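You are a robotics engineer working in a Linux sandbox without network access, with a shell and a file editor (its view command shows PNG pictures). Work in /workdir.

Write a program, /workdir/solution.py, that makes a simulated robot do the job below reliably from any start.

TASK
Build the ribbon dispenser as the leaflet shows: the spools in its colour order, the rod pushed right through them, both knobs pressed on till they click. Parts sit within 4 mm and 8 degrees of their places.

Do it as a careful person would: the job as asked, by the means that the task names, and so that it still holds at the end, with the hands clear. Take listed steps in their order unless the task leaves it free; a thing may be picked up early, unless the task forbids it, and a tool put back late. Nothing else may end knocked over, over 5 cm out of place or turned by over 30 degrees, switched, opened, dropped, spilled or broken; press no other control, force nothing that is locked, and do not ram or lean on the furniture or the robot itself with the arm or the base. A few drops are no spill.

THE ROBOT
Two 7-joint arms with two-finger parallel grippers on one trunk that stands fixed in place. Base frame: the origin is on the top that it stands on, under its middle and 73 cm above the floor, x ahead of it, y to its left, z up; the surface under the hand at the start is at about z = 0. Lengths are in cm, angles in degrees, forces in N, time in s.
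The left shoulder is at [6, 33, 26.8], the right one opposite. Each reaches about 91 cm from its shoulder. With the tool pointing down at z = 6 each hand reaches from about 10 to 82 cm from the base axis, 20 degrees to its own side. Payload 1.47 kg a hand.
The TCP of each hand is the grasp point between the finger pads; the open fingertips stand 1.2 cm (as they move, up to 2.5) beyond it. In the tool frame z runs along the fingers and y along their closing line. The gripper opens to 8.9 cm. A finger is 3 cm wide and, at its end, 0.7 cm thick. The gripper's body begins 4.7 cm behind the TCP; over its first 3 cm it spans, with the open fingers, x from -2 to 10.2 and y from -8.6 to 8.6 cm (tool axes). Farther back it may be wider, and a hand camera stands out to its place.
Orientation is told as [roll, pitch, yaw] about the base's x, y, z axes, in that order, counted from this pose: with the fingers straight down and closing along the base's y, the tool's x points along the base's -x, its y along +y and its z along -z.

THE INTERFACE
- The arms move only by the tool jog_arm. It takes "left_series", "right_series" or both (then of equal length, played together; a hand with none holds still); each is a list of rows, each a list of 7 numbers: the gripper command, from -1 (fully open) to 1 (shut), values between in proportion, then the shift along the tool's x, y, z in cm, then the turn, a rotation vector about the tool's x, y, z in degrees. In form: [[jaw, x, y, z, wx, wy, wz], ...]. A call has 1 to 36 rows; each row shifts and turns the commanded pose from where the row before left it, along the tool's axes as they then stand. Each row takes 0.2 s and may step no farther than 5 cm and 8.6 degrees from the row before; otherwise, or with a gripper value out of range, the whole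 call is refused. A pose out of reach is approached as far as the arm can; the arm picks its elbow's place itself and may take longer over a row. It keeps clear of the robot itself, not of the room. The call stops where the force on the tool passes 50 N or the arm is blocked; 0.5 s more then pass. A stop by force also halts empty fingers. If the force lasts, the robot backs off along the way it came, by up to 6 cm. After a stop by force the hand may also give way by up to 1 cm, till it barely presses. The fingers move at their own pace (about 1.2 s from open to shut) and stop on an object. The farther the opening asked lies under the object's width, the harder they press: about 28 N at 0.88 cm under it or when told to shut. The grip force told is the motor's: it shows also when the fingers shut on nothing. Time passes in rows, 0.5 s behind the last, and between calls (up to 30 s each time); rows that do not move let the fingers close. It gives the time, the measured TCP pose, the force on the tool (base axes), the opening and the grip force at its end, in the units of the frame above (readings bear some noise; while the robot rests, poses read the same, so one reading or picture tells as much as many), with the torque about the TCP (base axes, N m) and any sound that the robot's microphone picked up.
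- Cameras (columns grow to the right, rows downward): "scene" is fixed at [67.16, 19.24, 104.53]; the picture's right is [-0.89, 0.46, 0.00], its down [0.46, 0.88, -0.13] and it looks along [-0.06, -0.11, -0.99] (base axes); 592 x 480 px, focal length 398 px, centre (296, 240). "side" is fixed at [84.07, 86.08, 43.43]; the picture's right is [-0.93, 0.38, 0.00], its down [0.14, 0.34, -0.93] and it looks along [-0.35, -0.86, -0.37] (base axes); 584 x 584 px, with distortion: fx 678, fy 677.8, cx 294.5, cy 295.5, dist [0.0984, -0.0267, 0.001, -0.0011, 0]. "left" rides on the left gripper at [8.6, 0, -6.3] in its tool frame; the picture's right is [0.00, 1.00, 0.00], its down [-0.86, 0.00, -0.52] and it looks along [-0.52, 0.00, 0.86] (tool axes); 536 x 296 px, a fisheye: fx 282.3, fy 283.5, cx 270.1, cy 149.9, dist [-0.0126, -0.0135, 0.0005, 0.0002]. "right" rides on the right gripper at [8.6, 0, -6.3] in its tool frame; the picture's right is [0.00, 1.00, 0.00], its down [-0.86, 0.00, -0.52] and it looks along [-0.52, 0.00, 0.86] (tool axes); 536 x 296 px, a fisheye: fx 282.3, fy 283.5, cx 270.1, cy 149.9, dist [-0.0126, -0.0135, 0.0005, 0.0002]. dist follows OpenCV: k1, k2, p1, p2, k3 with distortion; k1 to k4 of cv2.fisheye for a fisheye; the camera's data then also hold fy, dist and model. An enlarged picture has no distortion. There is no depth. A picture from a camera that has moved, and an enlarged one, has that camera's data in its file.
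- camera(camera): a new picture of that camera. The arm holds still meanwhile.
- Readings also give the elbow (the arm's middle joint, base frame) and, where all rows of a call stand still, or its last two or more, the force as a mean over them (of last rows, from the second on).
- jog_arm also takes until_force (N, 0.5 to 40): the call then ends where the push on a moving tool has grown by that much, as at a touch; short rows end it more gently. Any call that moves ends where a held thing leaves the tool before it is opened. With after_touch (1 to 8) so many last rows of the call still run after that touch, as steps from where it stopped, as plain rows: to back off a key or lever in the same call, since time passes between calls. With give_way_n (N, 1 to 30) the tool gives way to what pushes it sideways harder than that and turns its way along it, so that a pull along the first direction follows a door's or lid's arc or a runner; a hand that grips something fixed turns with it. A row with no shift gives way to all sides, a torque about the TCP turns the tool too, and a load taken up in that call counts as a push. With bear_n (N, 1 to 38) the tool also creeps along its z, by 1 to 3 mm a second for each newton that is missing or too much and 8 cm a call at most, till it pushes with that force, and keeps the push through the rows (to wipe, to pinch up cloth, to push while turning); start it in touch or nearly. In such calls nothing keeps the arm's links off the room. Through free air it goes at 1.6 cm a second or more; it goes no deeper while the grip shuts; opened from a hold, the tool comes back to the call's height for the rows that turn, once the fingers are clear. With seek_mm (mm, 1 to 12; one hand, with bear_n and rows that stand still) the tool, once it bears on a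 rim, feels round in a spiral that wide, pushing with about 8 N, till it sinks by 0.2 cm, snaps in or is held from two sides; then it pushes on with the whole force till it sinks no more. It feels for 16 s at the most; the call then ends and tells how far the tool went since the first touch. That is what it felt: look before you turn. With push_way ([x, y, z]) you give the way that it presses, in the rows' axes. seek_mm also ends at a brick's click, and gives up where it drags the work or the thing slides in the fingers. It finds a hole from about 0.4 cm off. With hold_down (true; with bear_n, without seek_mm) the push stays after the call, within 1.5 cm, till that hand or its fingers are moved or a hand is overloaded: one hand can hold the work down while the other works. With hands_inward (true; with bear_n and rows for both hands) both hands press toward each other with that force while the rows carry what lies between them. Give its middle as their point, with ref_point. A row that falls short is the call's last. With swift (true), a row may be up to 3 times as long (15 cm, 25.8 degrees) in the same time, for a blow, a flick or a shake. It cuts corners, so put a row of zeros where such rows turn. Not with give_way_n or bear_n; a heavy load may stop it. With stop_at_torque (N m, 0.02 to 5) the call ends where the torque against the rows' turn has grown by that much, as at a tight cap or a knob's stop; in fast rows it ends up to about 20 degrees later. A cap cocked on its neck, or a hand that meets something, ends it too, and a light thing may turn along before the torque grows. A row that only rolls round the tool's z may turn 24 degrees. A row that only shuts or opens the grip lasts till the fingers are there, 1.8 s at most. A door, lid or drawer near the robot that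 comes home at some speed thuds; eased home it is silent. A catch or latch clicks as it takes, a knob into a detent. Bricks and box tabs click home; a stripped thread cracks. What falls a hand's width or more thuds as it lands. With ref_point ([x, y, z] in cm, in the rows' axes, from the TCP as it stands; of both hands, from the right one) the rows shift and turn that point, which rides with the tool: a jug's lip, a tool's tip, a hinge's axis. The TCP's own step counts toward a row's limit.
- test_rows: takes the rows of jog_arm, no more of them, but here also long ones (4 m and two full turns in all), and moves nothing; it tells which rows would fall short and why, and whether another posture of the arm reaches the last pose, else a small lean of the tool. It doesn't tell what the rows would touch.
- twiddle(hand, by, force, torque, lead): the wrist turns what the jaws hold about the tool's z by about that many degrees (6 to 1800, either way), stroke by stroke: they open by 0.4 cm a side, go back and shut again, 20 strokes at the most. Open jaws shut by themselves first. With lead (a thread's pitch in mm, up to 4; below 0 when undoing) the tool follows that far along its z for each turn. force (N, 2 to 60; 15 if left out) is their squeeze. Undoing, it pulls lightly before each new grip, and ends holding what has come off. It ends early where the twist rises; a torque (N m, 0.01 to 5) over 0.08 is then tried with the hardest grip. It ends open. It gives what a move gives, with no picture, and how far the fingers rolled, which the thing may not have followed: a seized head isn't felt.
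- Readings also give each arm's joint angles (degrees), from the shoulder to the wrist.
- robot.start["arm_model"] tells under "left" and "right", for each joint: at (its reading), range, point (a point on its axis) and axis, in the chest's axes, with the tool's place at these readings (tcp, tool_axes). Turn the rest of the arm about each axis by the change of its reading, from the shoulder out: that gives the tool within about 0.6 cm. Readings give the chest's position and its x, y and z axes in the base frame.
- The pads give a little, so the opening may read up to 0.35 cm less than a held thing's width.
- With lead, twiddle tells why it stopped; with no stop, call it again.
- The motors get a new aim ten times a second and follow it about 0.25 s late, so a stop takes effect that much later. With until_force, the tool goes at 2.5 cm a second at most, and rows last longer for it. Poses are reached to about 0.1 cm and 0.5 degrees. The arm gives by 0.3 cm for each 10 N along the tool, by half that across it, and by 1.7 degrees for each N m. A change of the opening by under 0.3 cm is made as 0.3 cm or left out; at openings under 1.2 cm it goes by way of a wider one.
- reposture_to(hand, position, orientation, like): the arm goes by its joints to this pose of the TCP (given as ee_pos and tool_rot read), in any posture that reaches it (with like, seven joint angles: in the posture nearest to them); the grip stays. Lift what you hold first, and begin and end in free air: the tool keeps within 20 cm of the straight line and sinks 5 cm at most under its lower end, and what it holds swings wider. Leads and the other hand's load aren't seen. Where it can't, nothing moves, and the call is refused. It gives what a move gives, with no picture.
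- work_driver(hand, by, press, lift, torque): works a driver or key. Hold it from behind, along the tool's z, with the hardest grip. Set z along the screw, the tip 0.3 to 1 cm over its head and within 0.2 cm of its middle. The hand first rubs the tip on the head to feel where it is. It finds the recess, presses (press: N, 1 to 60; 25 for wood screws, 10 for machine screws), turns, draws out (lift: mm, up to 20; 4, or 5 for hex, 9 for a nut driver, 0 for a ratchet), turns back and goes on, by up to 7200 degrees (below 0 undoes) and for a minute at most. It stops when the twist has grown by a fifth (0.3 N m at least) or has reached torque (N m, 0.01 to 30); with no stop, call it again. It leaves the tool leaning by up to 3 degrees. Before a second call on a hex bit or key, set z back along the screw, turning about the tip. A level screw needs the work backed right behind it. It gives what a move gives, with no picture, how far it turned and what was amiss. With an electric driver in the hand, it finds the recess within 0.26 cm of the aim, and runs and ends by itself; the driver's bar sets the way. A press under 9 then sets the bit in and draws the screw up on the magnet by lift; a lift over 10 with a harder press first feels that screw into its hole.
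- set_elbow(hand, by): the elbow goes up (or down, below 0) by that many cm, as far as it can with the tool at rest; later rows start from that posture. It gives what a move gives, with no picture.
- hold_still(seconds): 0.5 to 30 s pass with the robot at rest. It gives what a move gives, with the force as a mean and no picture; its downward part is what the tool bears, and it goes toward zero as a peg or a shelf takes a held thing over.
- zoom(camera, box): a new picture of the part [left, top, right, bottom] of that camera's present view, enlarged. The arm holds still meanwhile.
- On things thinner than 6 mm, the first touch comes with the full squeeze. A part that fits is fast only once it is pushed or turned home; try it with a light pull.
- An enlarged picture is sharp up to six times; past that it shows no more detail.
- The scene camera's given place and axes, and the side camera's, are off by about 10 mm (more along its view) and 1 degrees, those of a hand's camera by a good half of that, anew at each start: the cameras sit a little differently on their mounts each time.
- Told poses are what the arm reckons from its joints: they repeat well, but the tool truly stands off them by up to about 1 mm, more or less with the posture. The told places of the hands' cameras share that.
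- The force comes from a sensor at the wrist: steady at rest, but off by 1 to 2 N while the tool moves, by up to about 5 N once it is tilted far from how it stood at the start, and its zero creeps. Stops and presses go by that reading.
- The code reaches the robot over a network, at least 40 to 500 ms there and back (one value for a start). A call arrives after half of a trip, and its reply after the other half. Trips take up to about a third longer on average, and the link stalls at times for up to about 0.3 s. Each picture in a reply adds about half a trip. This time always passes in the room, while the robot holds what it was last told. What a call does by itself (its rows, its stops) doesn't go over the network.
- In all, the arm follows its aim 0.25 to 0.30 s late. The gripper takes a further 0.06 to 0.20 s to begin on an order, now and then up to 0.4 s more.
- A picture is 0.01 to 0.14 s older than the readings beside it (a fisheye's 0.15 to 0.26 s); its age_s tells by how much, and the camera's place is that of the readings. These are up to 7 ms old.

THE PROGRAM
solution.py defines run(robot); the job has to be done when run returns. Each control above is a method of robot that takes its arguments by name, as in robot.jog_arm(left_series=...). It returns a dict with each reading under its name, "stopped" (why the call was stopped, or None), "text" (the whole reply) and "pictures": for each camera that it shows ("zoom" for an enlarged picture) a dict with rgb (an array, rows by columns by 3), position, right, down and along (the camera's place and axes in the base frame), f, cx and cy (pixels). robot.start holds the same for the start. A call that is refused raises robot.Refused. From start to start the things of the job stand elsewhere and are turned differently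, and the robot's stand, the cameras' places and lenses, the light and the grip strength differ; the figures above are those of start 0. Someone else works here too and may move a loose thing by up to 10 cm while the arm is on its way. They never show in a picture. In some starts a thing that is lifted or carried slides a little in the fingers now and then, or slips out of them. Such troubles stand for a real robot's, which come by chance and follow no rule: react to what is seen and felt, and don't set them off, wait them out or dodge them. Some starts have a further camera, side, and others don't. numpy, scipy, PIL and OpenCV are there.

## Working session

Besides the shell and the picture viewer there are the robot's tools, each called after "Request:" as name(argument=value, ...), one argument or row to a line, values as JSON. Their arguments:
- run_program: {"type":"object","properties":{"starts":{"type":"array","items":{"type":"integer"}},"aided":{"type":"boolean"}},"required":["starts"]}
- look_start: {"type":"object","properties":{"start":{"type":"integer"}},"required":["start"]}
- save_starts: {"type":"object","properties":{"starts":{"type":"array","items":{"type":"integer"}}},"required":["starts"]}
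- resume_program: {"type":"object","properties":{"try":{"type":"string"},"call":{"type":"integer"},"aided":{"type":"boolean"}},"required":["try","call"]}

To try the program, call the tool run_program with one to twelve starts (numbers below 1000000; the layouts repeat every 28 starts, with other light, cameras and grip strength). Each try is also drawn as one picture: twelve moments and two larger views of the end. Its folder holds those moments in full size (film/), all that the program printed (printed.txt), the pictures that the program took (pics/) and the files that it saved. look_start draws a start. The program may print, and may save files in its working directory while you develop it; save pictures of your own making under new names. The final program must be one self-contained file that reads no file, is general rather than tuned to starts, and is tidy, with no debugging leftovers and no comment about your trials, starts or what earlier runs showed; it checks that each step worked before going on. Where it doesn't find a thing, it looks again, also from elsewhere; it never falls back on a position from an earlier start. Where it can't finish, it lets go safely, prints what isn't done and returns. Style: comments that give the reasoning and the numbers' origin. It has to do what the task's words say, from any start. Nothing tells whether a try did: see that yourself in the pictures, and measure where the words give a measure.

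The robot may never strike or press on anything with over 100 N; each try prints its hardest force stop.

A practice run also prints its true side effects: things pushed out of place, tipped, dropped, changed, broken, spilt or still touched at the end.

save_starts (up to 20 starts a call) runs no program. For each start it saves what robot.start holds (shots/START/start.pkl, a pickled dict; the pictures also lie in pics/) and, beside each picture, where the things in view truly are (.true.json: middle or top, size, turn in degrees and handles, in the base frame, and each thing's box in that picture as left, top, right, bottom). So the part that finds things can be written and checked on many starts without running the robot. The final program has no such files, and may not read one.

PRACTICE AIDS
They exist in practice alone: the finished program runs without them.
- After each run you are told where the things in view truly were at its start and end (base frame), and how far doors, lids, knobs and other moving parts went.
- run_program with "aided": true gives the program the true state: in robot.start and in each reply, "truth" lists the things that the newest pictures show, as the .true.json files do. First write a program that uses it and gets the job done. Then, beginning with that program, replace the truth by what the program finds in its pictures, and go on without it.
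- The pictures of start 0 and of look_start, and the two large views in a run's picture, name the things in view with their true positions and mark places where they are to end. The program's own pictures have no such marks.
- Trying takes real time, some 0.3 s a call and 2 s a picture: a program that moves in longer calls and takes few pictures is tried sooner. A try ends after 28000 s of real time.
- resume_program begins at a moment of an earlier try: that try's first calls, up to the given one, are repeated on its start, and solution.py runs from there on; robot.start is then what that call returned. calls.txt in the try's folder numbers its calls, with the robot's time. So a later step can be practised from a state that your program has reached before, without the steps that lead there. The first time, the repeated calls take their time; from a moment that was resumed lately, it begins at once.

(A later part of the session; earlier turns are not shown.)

Request:
run_program(
  starts=[8419,8420,8421,8422,8423,8424,8425,8426,8427],
)

```text
start 8419: the program ran to its end; ended at 1219 s after 710 calls; force stops 0; side effects: none; picture: runs/052_start8419/film.png
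truly, at the start (base frame, cm): dispenser end plate middle [44.0, -32.0, 4.7], turned 90.0 degrees; dispenser end plate middle [44.0, -26.0, 4.7], turned 90.0 degrees; red ribbon spool middle [57.3, -24.8, 4.0], turned 90.0 degrees; orange ribbon spool middle [57.3, 25.0, 4.0], turned 90.0 degrees; yellow ribbon spool middle [57.3, -33.2, 4.0], turned 90.0 degrees; green ribbon spool middle [57.3, 16.6, 4.0], turned 90.0 degrees; teal ribbon spool middle [57.3, -20.6, 4.0], turned 90.0 degrees; blue ribbon spool middle [57.3, 33.4, 4.0], turned 90.0 degrees; purple ribbon spool middle [57.3, -37.4, 4.0], turned 90.0 degrees; pink ribbon spool middle [57.3, 29.2, 4.0], turned 90.0 degrees; white ribbon spool middle [57.3, -29.0, 4.0], turned 90.0 degrees; black ribbon spool middle [57.3, 20.8, 4.0], turned 90.0 degrees; dispenser rod middle [53.9, -2.0, 3.1], turned 90.0 degrees; ribbon guide bar middle [60.0, -2.0, 1.6], turned 90.0 degrees; push-on knob middle [48.0, 20.0, 2.0], turned 90.0 degrees; push-on knob middle [48.0, 27.0, 2.0], turned 90.0 degrees
truly, at the end (base frame, cm): dispenser end plate middle [41.2, -14.8, 4.9], turned 90.0 degrees; dispenser end plate middle [41.1, 10.8, 4.9], turned 90.0 degrees; red ribbon spool middle [41.1, -12.6, 4.8], turned 90.0 degrees; orange ribbon spool middle [41.1, -10.3, 4.8], turned 90.0 degrees; yellow ribbon spool middle [41.1, -7.9, 4.8], turned 90.0 degrees; green ribbon spool middle [41.1, -5.6, 4.8], turned 90.0 degrees; teal ribbon spool middle [41.2, -3.2, 4.8], turned 90.0 degrees; blue ribbon spool middle [41.1, -0.9, 4.8], turned 90.0 degrees; purple ribbon spool middle [41.1, 1.5, 4.8], turned 91.0 degrees; pink ribbon spool middle [41.2, 3.8, 4.8], turned 90.0 degrees; white ribbon spool middle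 [41.0, 6.2, 4.8], turned 90.0 degrees; black ribbon spool middle [41.2, 8.6, 4.8], turned 90.0 degrees; dispenser rod middle [41.2, -1.6, 4.6], turned 90.0 degrees; ribbon guide bar middle [46.3, -2.0, 4.1], turned 90.0 degrees; push-on knob middle [46.3, -12.5, 5.5], turned 60.0 degrees; push-on knob middle [46.3, 8.5, 5.5], turned 60.0 degrees
The dispenser is built.

start 8420: the program ran to its end; ended at 1085 s after 610 calls; force stops 0; side effects: none; picture: runs/052_start8420/film.png
truly, at the start (base frame, cm): dispenser end plate middle [44.0, -32.0, 4.7], turned 90.0 degrees; dispenser end plate middle [44.0, -26.0, 4.7], turned 90.0 degrees; red ribbon spool middle [57.2, -24.8, 4.0], turned 90.0 degrees; orange ribbon spool middle [57.3, 25.0, 4.0], turned 90.0 degrees; yellow ribbon spool middle [57.2, -33.2, 4.0], turned 90.0 degrees; green ribbon spool middle [57.3, 16.6, 4.0], turned 90.0 degrees; teal ribbon spool middle [57.2, -20.6, 4.0], turned 90.0 degrees; blue ribbon spool middle [57.3, 33.4, 4.0], turned 90.0 degrees; purple ribbon spool middle [57.2, -37.4, 4.0], turned 90.0 degrees; pink ribbon spool middle [57.3, 29.2, 4.0], turned 90.0 degrees; white ribbon spool middle [57.2, -29.0, 4.0], turned 90.0 degrees; black ribbon spool middle [57.3, 20.8, 4.0], turned 90.0 degrees; dispenser rod middle [53.9, -2.1, 3.1], turned 90.0 degrees; ribbon guide bar middle [60.0, -2.0, 1.6], turned 90.0 degrees; push-on knob middle [48.0, 20.0, 2.0], turned 90.0 degrees; push-on knob middle [48.0, 27.0, 2.0], turned 90.0 degrees
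truly, at the end (base frame, cm): dispenser end plate middle [41.0, -14.8, 4.9], turned 90.0 degrees; dispenser end plate middle [41.1, 10.8, 4.9], turned 90.0 degrees; red ribbon spool middle [41.1, -12.7, 4.8], turned 90.0 degrees; orange ribbon spool middle [40.8, -10.2, 4.8], turned 90.0 degrees; yellow ribbon spool middle [41.1, -7.9, 4.8], turned 90.0 degrees; green ribbon spool middle [41.1, -5.6, 4.8], turned 90.0 degrees; teal ribbon spool middle [41.0, -3.2, 4.8], turned 90.0 degrees; blue ribbon spool middle [40.9, -0.9, 4.8], turned 90.0 degrees; purple ribbon spool middle [41.0, 1.5, 4.8], turned 90.0 degrees; pink ribbon spool middle [41.1, 3.9, 4.8], turned 90.0 degrees; white ribbon spool middle [41.1, 6.2, 4.8], turned 90.0 degrees; black ribbon spool middle [41.0, 8.6, 4.8], turned 90.0 degrees; dispenser rod middle [41.1, -1.7, 4.6], turned 90.0 degrees; ribbon guide bar middle [46.2, -2.1, 4.1], turned 90.0 degrees; push-on knob middle [46.2, -12.5, 5.5], turned 61.0 degrees; push-on knob middle [46.3, 8.5, 5.5], turned 60.0 degrees
The dispenser is built.

start 8421: the program ran to its end; ended at 1168 s after 742 calls; force stops 0; side effects: none; picture: runs/052_start8421/film.png
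truly, at the start (base frame, cm): dispenser end plate middle [44.0, -32.0, 4.7], turned 90.0 degrees; dispenser end plate middle [44.0, -26.0, 4.7], turned 90.0 degrees; red ribbon spool middle [57.2, -24.8, 4.0], turned 90.0 degrees; orange ribbon spool middle [57.3, 25.0, 4.0], turned 90.0 degrees; yellow ribbon spool middle [57.2, -33.2, 4.0], turned 90.0 degrees; green ribbon spool middle [57.3, 16.6, 4.0], turned 90.0 degrees; teal ribbon spool middle [57.2, -20.6, 4.0], turned 90.0 degrees; blue ribbon spool middle [57.3, 33.4, 4.0], turned 90.0 degrees; purple ribbon spool middle [57.2, -37.4, 4.0], turned 90.0 degrees; pink ribbon spool middle [57.3, 29.2, 4.0], turned 90.0 degrees; white ribbon spool middle [57.2, -29.0, 4.0], turned 90.0 degrees; black ribbon spool middle [57.3, 20.8, 4.0], turned 90.0 degrees; dispenser rod middle [53.9, -2.1, 3.1], turned 90.0 degrees; ribbon guide bar middle [60.0, -2.0, 1.6], turned 90.0 degrees; push-on knob middle [48.0, 20.0, 2.0], turned 90.0 degrees; push-on knob middle [48.0, 27.0, 2.0], turned 90.0 degrees
truly, at the end (base frame, cm): dispenser end plate middle [41.1, 10.8, 4.9], turned 90.0 degrees; dispenser end plate middle [41.1, -14.8, 4.9], turned 90.0 degrees; red ribbon spool middle [41.2, -12.6, 4.8], turned 90.0 degrees; orange ribbon spool middle [41.1, -10.3, 4.8], turned 90.0 degrees; yellow ribbon spool middle [41.0, -7.9, 4.8], turned 90.0 degrees; green ribbon spool middle [41.1, -5.6, 4.8], turned 90.0 degrees; teal ribbon spool middle [41.1, -3.2, 4.8], turned 90.0 degrees; blue ribbon spool middle [41.0, -0.8, 4.8], turned 90.0 degrees; purple ribbon spool middle [41.2, 1.5, 4.8], turned 90.0 degrees; pink ribbon spool middle [40.9, 3.8, 4.8], turned 90.0 degrees; white ribbon spool middle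 [41.0, 6.2, 4.8], turned 90.0 degrees; black ribbon spool middle [41.0, 8.6, 4.8], turned 90.0 degrees; dispenser rod middle [41.1, -1.7, 4.6], turned 90.0 degrees; ribbon guide bar middle [46.3, -2.0, 4.1], turned 90.0 degrees; push-on knob middle [46.3, -12.5, 5.5], turned 60.0 degrees; push-on knob middle [46.3, 8.5, 5.5], turned 60.0 degrees
The dispenser is built.

start 8422: the program ran to its end; ended at 955 s after 553 calls; force stops 0; side effects: none; picture: runs/052_start8422/film.png
truly, at the start (base frame, cm): dispenser end plate middle [44.0, -22.0, 4.7], turned 90.0 degrees; dispenser end plate middle [44.0, -16.0, 4.7], turned 90.0 degrees; red ribbon spool middle [57.2, -14.8, 4.0], turned 90.0 degrees; orange ribbon spool middle [57.3, 35.0, 4.0], turned 90.0 degrees; yellow ribbon spool middle [57.2, -23.2, 4.0], turned 90.0 degrees; green ribbon spool middle [57.3, 26.6, 4.0], turned 90.0 degrees; teal ribbon spool middle [57.3, -10.6, 4.0], turned 90.0 degrees; blue ribbon spool middle [57.3, 43.4, 4.0], turned 90.0 degrees; purple ribbon spool middle [57.2, -27.4, 4.0], turned 90.0 degrees; pink ribbon spool middle [57.3, 39.2, 4.0], turned 90.0 degrees; white ribbon spool middle [57.2, -19.0, 4.0], turned 90.0 degrees; black ribbon spool middle [57.3, 30.8, 4.0], turned 90.0 degrees; dispenser rod middle [53.9, 7.9, 3.1], turned 90.0 degrees; ribbon guide bar middle [60.0, 8.0, 1.6], turned 90.0 degrees; push-on knob middle [48.0, 30.0, 2.0], turned 90.0 degrees; push-on knob middle [48.0, 37.0, 2.0], turned 90.0 degrees
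truly, at the end (base frame, cm): dispenser end plate middle [41.1, -4.9, 4.9], turned 90.0 degrees; dispenser end plate middle [41.1, 20.7, 4.9], turned 90.0 degrees; red ribbon spool middle [41.0, -2.6, 4.8], turned 90.0 degrees; orange ribbon spool middle [41.1, -0.3, 4.8], turned 90.0 degrees; yellow ribbon spool middle [40.9, 2.0, 4.8], turned 90.0 degrees; green ribbon spool middle [41.1, 4.4, 4.8], turned 90.0 degrees; teal ribbon spool middle [41.0, 6.7, 4.8], turned 90.0 degrees; blue ribbon spool middle [41.2, 9.1, 4.8], turned 90.0 degrees; purple ribbon spool middle [41.2, 11.5, 4.8], turned 90.0 degrees; pink ribbon spool middle [41.1, 13.8, 4.8], turned 90.0 degrees; white ribbon spool middle [41.1, 16.2, 4.8], turned 90.0 degrees; black ribbon spool middle [41.0, 18.5, 4.8], turned 90.0 degrees; dispenser rod middle [41.2, 8.3, 4.6], turned 90.0 degrees; ribbon guide bar middle [46.4, 7.9, 4.1], turned 90.0 degrees; push-on knob middle [46.3, -2.5, 5.5], turned 60.0 degrees; push-on knob middle [46.3, 18.5, 5.5], turned 60.0 degrees
The dispenser is built.

start 8423: the program ran to its end; ended at 1042 s after 720 calls; force stops 0; side effects: none; picture: runs/052_start8423/film.png
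truly, at the start (base frame, cm): dispenser end plate middle [44.0, -32.0, 4.7], turned 90.0 degrees; dispenser end plate middle [44.0, -26.0, 4.7], turned 90.0 degrees; red ribbon spool middle [57.2, -24.8, 4.0], turned 90.0 degrees; orange ribbon spool middle [57.3, 25.0, 4.0], turned 90.0 degrees; yellow ribbon spool middle [57.2, -33.2, 4.0], turned 90.0 degrees; green ribbon spool middle [57.3, 16.6, 4.0], turned 90.0 degrees; teal ribbon spool middle [57.2, -20.6, 4.0], turned 90.0 degrees; blue ribbon spool middle [57.3, 33.4, 4.0], turned 90.0 degrees; purple ribbon spool middle [57.2, -37.4, 4.0], turned 90.0 degrees; pink ribbon spool middle [57.3, 29.2, 4.0], turned 90.0 degrees; white ribbon spool middle [57.2, -29.0, 4.0], turned 90.0 degrees; black ribbon spool middle [57.3, 20.8, 4.0], turned 90.0 degrees; dispenser rod middle [53.9, -2.1, 3.1], turned 90.0 degrees; ribbon guide bar middle [60.0, -2.0, 1.6], turned 90.0 degrees; push-on knob middle [48.0, 20.0, 2.0], turned 90.0 degrees; push-on knob middle [48.0, 27.0, 2.0], turned 90.0 degrees
truly, at the end (base frame, cm): dispenser end plate middle [41.0, -14.9, 4.9], turned 90.0 degrees; dispenser end plate middle [41.1, 10.7, 4.9], turned 90.0 degrees; red ribbon spool middle [40.9, -12.7, 4.8], turned 90.0 degrees; orange ribbon spool middle [40.9, -10.3, 4.8], turned 90.0 degrees; yellow ribbon spool middle [41.0, -8.0, 4.8], turned 90.0 degrees; green ribbon spool middle [41.1, -5.6, 4.8], turned 90.0 degrees; teal ribbon spool middle [41.1, -3.2, 4.8], turned 90.0 degrees; blue ribbon spool middle [41.1, -0.9, 4.8], turned 90.0 degrees; purple ribbon spool middle [41.1, 1.4, 4.8], turned 90.0 degrees; pink ribbon spool middle [41.0, 3.8, 4.8], turned 90.0 degrees; white ribbon spool middle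 [40.9, 6.2, 4.8], turned 90.0 degrees; black ribbon spool middle [41.1, 8.5, 4.8], turned 90.0 degrees; dispenser rod middle [41.1, -1.7, 4.6], turned 90.0 degrees; ribbon guide bar middle [46.2, -2.1, 4.1], turned 90.0 degrees; push-on knob middle [46.2, -12.6, 5.5], turned 60.0 degrees; push-on knob middle [46.3, 8.4, 5.5], turned 60.0 degrees
The dispenser is built.

start 8424: the program ran to its end; ended at 1311 s after 797 calls; force stops 0; side effects: none; picture: runs/052_start8424/film.png
truly, at the start (base frame, cm): dispenser end plate middle [44.0, -32.0, 4.7], turned 90.0 degrees; dispenser end plate middle [44.0, -26.0, 4.7], turned 90.0 degrees; red ribbon spool middle [57.3, -24.8, 4.0], turned 90.0 degrees; orange ribbon spool middle [57.3, 25.0, 4.0], turned 90.0 degrees; yellow ribbon spool middle [57.3, -33.2, 4.0], turned 90.0 degrees; green ribbon spool middle [57.3, 16.6, 4.0], turned 90.0 degrees; teal ribbon spool middle [57.3, -20.6, 4.0], turned 90.0 degrees; blue ribbon spool middle [57.3, 33.4, 4.0], turned 90.0 degrees; purple ribbon spool middle [57.3, -37.4, 4.0], turned 90.0 degrees; pink ribbon spool middle [57.3, 29.2, 4.0], turned 90.0 degrees; white ribbon spool middle [57.3, -29.0, 4.0], turned 90.0 degrees; black ribbon spool middle [57.3, 20.8, 4.0], turned 90.0 degrees; dispenser rod middle [53.9, -2.0, 3.1], turned 90.0 degrees; ribbon guide bar middle [60.0, -2.0, 1.6], turned 90.0 degrees; push-on knob middle [48.0, 20.0, 2.0], turned 90.0 degrees; push-on knob middle [48.0, 27.0, 2.0], turned 90.0 degrees
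truly, at the end (base frame, cm): dispenser end plate middle [41.1, 10.7, 4.9], turned 90.0 degrees; dispenser end plate middle [41.2, -14.9, 4.9], turned 90.0 degrees; red ribbon spool middle [41.1, -12.8, 4.8], turned 90.0 degrees; orange ribbon spool middle [41.1, -10.4, 4.8], turned 90.0 degrees; yellow ribbon spool middle [41.1, -8.0, 4.8], turned 90.0 degrees; green ribbon spool middle [40.9, -5.7, 4.8], turned 90.0 degrees; teal ribbon spool middle [41.2, -3.3, 4.8], turned 90.0 degrees; blue ribbon spool middle [41.0, -0.9, 4.8], turned 90.0 degrees; purple ribbon spool middle [41.1, 1.4, 4.8], turned 90.0 degrees; pink ribbon spool middle [41.1, 3.8, 4.8], turned 90.0 degrees; white ribbon spool middle [41.1, 6.1, 4.8], turned 90.0 degrees; black ribbon spool middle [41.1, 8.5, 4.8], turned 90.0 degrees; dispenser rod middle [41.1, -1.7, 4.6], turned 90.0 degrees; ribbon guide bar middle [46.3, -2.1, 4.1], turned 90.0 degrees; push-on knob middle [46.3, -12.6, 5.5], turned 60.0 degrees; push-on knob middle [46.3, 8.4, 5.5], turned 60.0 degrees
yellow spool: the right arm fell short: stopped in row 1 (right hand): the held thing left the tool; the commanded pose is now the measured one
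The dispenser is built.

start 8425: the program ran to its end; ended at 1113 s after 757 calls; force stops 0; side effects: none; picture: runs/052_start8425/film.png
truly, at the start (base frame, cm): dispenser end plate middle [44.0, -32.0, 4.7], turned 90.0 degrees; dispenser end plate middle [44.0, -26.0, 4.7], turned 90.0 degrees; red ribbon spool middle [57.2, -24.8, 4.0], turned 90.0 degrees; orange ribbon spool middle [57.3, 25.0, 4.0], turned 90.0 degrees; yellow ribbon spool middle [57.2, -33.2, 4.0], turned 90.0 degrees; green ribbon spool middle [57.3, 16.6, 4.0], turned 90.0 degrees; teal ribbon spool middle [57.2, -20.6, 4.0], turned 90.0 degrees; blue ribbon spool middle [57.3, 33.4, 4.0], turned 90.0 degrees; purple ribbon spool middle [57.2, -37.4, 4.0], turned 90.0 degrees; pink ribbon spool middle [57.3, 29.2, 4.0], turned 90.0 degrees; white ribbon spool middle [57.2, -29.0, 4.0], turned 90.0 degrees; black ribbon spool middle [57.3, 20.8, 4.0], turned 90.0 degrees; dispenser rod middle [53.9, -2.1, 3.1], turned 90.0 degrees; ribbon guide bar middle [60.0, -2.0, 1.6], turned 90.0 degrees; push-on knob middle [48.0, 20.0, 2.0], turned 90.0 degrees; push-on knob middle [48.0, 27.0, 2.0], turned 90.0 degrees
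truly, at the end (base frame, cm): dispenser end plate middle [41.0, -14.8, 4.9], turned 90.0 degrees; dispenser end plate middle [41.1, 10.8, 4.9], turned 90.0 degrees; red ribbon spool middle [41.1, -12.6, 4.8], turned 90.0 degrees; orange ribbon spool middle [41.0, -10.2, 4.8], turned 90.0 degrees; yellow ribbon spool middle [41.0, -7.8, 4.8], turned 90.0 degrees; green ribbon spool middle [41.1, -5.5, 4.8], turned 90.0 degrees; teal ribbon spool middle [41.2, -3.1, 4.8], turned 90.0 degrees; blue ribbon spool middle [41.1, -0.8, 4.8], turned 90.0 degrees; purple ribbon spool middle [41.2, 1.6, 4.8], turned 90.0 degrees; pink ribbon spool middle [40.9, 4.0, 4.8], turned 90.0 degrees; white ribbon spool middle [41.0, 6.3, 4.8], turned 90.0 degrees; black ribbon spool middle [41.0, 8.6, 4.8], turned 90.0 degrees; dispenser rod middle [41.0, -1.6, 4.6], turned 90.0 degrees; ribbon guide bar middle [46.3, -2.0, 4.1], turned 90.0 degrees; push-on knob middle [46.3, -12.5, 5.5], turned 63.0 degrees; push-on knob middle [46.3, 8.5, 5.5], turned 60.0 degrees
first knob: the first knob isn't where it should be
The dispenser is built.

start 8426: the program ran to its end; ended at 953 s after 554 calls; force stops 0; side effects: none; picture: runs/052_start8426/film.png
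truly, at the start (base frame, cm): dispenser end plate middle [75.0, -41.0, 4.7], turned 135.0 degrees; dispenser end plate middle [70.7, -36.8, 4.7], turned 135.0 degrees; red ribbon spool middle [79.2, -26.6, 4.0], turned 135.0 degrees; orange ribbon spool middle [44.0, 8.7, 4.0], turned 135.0 degrees; yellow ribbon spool middle [85.2, -32.5, 4.0], turned 135.0 degrees; green ribbon spool middle [50.0, 2.7, 4.0], turned 135.0 degrees; teal ribbon spool middle [76.3, -23.6, 4.0], turned 135.0 degrees; blue ribbon spool middle [38.1, 14.6, 4.0], turned 135.0 degrees; purple ribbon spool middle [88.1, -35.5, 4.0], turned 135.0 degrees; pink ribbon spool middle [41.0, 11.6, 4.0], turned 135.0 degrees; white ribbon spool middle [82.2, -29.5, 4.0], turned 135.0 degrees; black ribbon spool middle [47.0, 5.7, 4.0], turned 135.0 degrees; dispenser rod middle [60.8, -12.8, 3.1], turned 135.0 degrees; ribbon guide bar middle [65.1, -8.5, 1.6], turned 135.0 degrees; push-on knob middle [41.0, -1.4, 2.0], turned 135.0 degrees; push-on knob middle [36.1, 3.5, 2.0], turned 135.0 degrees
truly, at the end (base frame, cm): dispenser end plate middle [42.6, -12.9, 4.9], turned 135.0 degrees; dispenser end plate middle [60.8, -30.9, 4.9], turned 135.0 degrees; red ribbon spool middle [59.4, -29.3, 4.8], turned 135.0 degrees; orange ribbon spool middle [57.5, -27.8, 4.8], turned 135.0 degrees; yellow ribbon spool middle [55.9, -26.0, 4.8], turned 135.0 degrees; green ribbon spool middle [54.1, -24.5, 4.8], turned 135.0 degrees; teal ribbon spool middle [52.6, -22.8, 4.8], turned 135.0 degrees; blue ribbon spool middle [50.9, -21.1, 4.8], turned 135.0 degrees; purple ribbon spool middle [49.1, -19.5, 4.8], turned 135.0 degrees; pink ribbon spool middle [47.4, -17.7, 4.8], turned 135.0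 degrees; white ribbon spool middle [45.7, -16.3, 4.8], turned 135.0 degrees; black ribbon spool middle [44.2, -14.5, 4.8], turned 135.0 degrees; dispenser rod middle [51.5, -21.6, 4.6], turned 135.0 degrees; ribbon guide bar middle [55.3, -18.2, 4.1], turned 135.0 degrees; push-on knob middle [47.9, -10.8, 5.5], turned 120.0 degrees; push-on knob middle [62.8, -25.6, 5.5], turned 90.0 degrees
The dispenser is built.

start 8427: the program ran to its end; ended at 4957 s after 2165 calls; force stops 0; side effects: none; picture: runs/052_start8427/film.png
truly, at the start (base frame, cm): dispenser end plate middle [44.0, -42.0, 4.7], turned 90.0 degrees; dispenser end plate middle [44.0, -36.0, 4.7], turned 90.0 degrees; red ribbon spool middle [57.2, -34.8, 4.0], turned 90.0 degrees; orange ribbon spool middle [57.3, 15.0, 4.0], turned 90.0 degrees; yellow ribbon spool middle [57.2, -43.2, 4.0], turned 90.0 degrees; green ribbon spool middle [57.3, 6.6, 4.0], turned 90.0 degrees; teal ribbon spool middle [57.2, -30.6, 4.0], turned 90.0 degrees; blue ribbon spool middle [57.3, 23.4, 4.0], turned 90.0 degrees; purple ribbon spool middle [57.2, -47.4, 4.0], turned 90.0 degrees; pink ribbon spool middle [57.3, 19.2, 4.0], turned 90.0 degrees; white ribbon spool middle [57.2, -39.0, 4.0], turned 90.0 degrees; black ribbon spool middle [57.3, 10.8, 4.0], turned 90.0 degrees; dispenser rod middle [53.9, -12.1, 3.1], turned 90.0 degrees; ribbon guide bar middle [60.0, -12.0, 1.6], turned 90.0 degrees; push-on knob middle [48.0, 10.0, 2.0], turned 90.0 degrees; push-on knob middle [48.0, 17.0, 2.0], turned 90.0 degrees
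truly, at the end (base frame, cm): dispenser end plate middle [41.1, -24.8, 4.9], turned 90.0 degrees; dispenser end plate middle [41.1, 0.9, 4.9], turned 90.0 degrees; red ribbon spool middle [41.0, -22.6, 4.8], turned 90.0 degrees; orange ribbon spool middle [41.2, -20.2, 4.8], turned 90.0 degrees; yellow ribbon spool middle [41.1, -17.8, 4.8], turned 90.0 degrees; green ribbon spool middle [40.9, -15.5, 4.8], turned 90.0 degrees; teal ribbon spool middle [41.0, -13.1, 4.8], turned 90.0 degrees; blue ribbon spool middle [41.1, -10.8, 4.8], turned 90.0 degrees; purple ribbon spool middle [41.2, -8.5, 4.8], turned 90.0 degrees; pink ribbon spool middle [41.1, -6.1, 4.8], turned 90.0 degrees; white ribbon spool middle [41.0, -3.7, 4.8], turned 90.0 degrees; black ribbon spool middle [40.9, -1.4, 4.8], turned 90.0 degrees; dispenser rod middle [41.2, -11.6, 4.6], turned 90.0 degrees; ribbon guide bar middle [46.3, -12.0, 4.1], turned 90.0 degrees; push-on knob middle [46.2, -22.4, 5.5], turned 60.0 degrees; push-on knob middle [46.3, -1.4, 5.5], turned 76.0 degrees
black spool: the black spool isn't in its place yet
rod: the rod's tip isn't seen before the first hole
rod: the rod's tip isn't seen before the first hole
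rod: the rod's tip isn't seen before the first hole
rod: the rod's tip isn't seen before the first hole
rod: the rod isn't where it should be
rod: the held part isn't seen between the fingers
The dispenser is built.
```

```bash
cd /workdir && cmp solution.py final_v2.py && echo same && wc -l solution.py && ls runs | tail -12 && ls runs/052_start8427 && cat runs/052_start8427/printed.txt && wc -l runs/052_start8427/calls.txt && ls runs/052_start8427/pics | wc -l
```

```text
same
2251 solution.py
051_start8416
051_start8417
051_start8418
052_start8419
052_start8420
052_start8421
052_start8422
052_start8423
052_start8424
052_start8425
052_start8426
052_start8427
calls.txt
film
film.png
pics
printed.txt
solution.py
black spool: the black spool isn't in its place yet
rod: the rod's tip isn't seen before the first hole
rod: the rod's tip isn't seen before the first hole
rod: the rod's tip isn't seen before the first hole
rod: the rod's tip isn't seen before the first hole
rod: the rod isn't where it should be
rod: the held part isn't seen between the fingers
The dispenser is built.
2165 runs/052_start8427/calls.txt
890
```

```bash
cd /workdir; wc -l src/*
```

```text
    86 src/a_geom.py
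   140 src/b_shape.py
   169 src/c_kit.py
   310 src/d_vision.py
   314 src/e_hand.py
   126 src/f_plan.py
   222 src/g_bench.py
   319 src/h_find.py
   584 src/i_job.py
  2270 total
```

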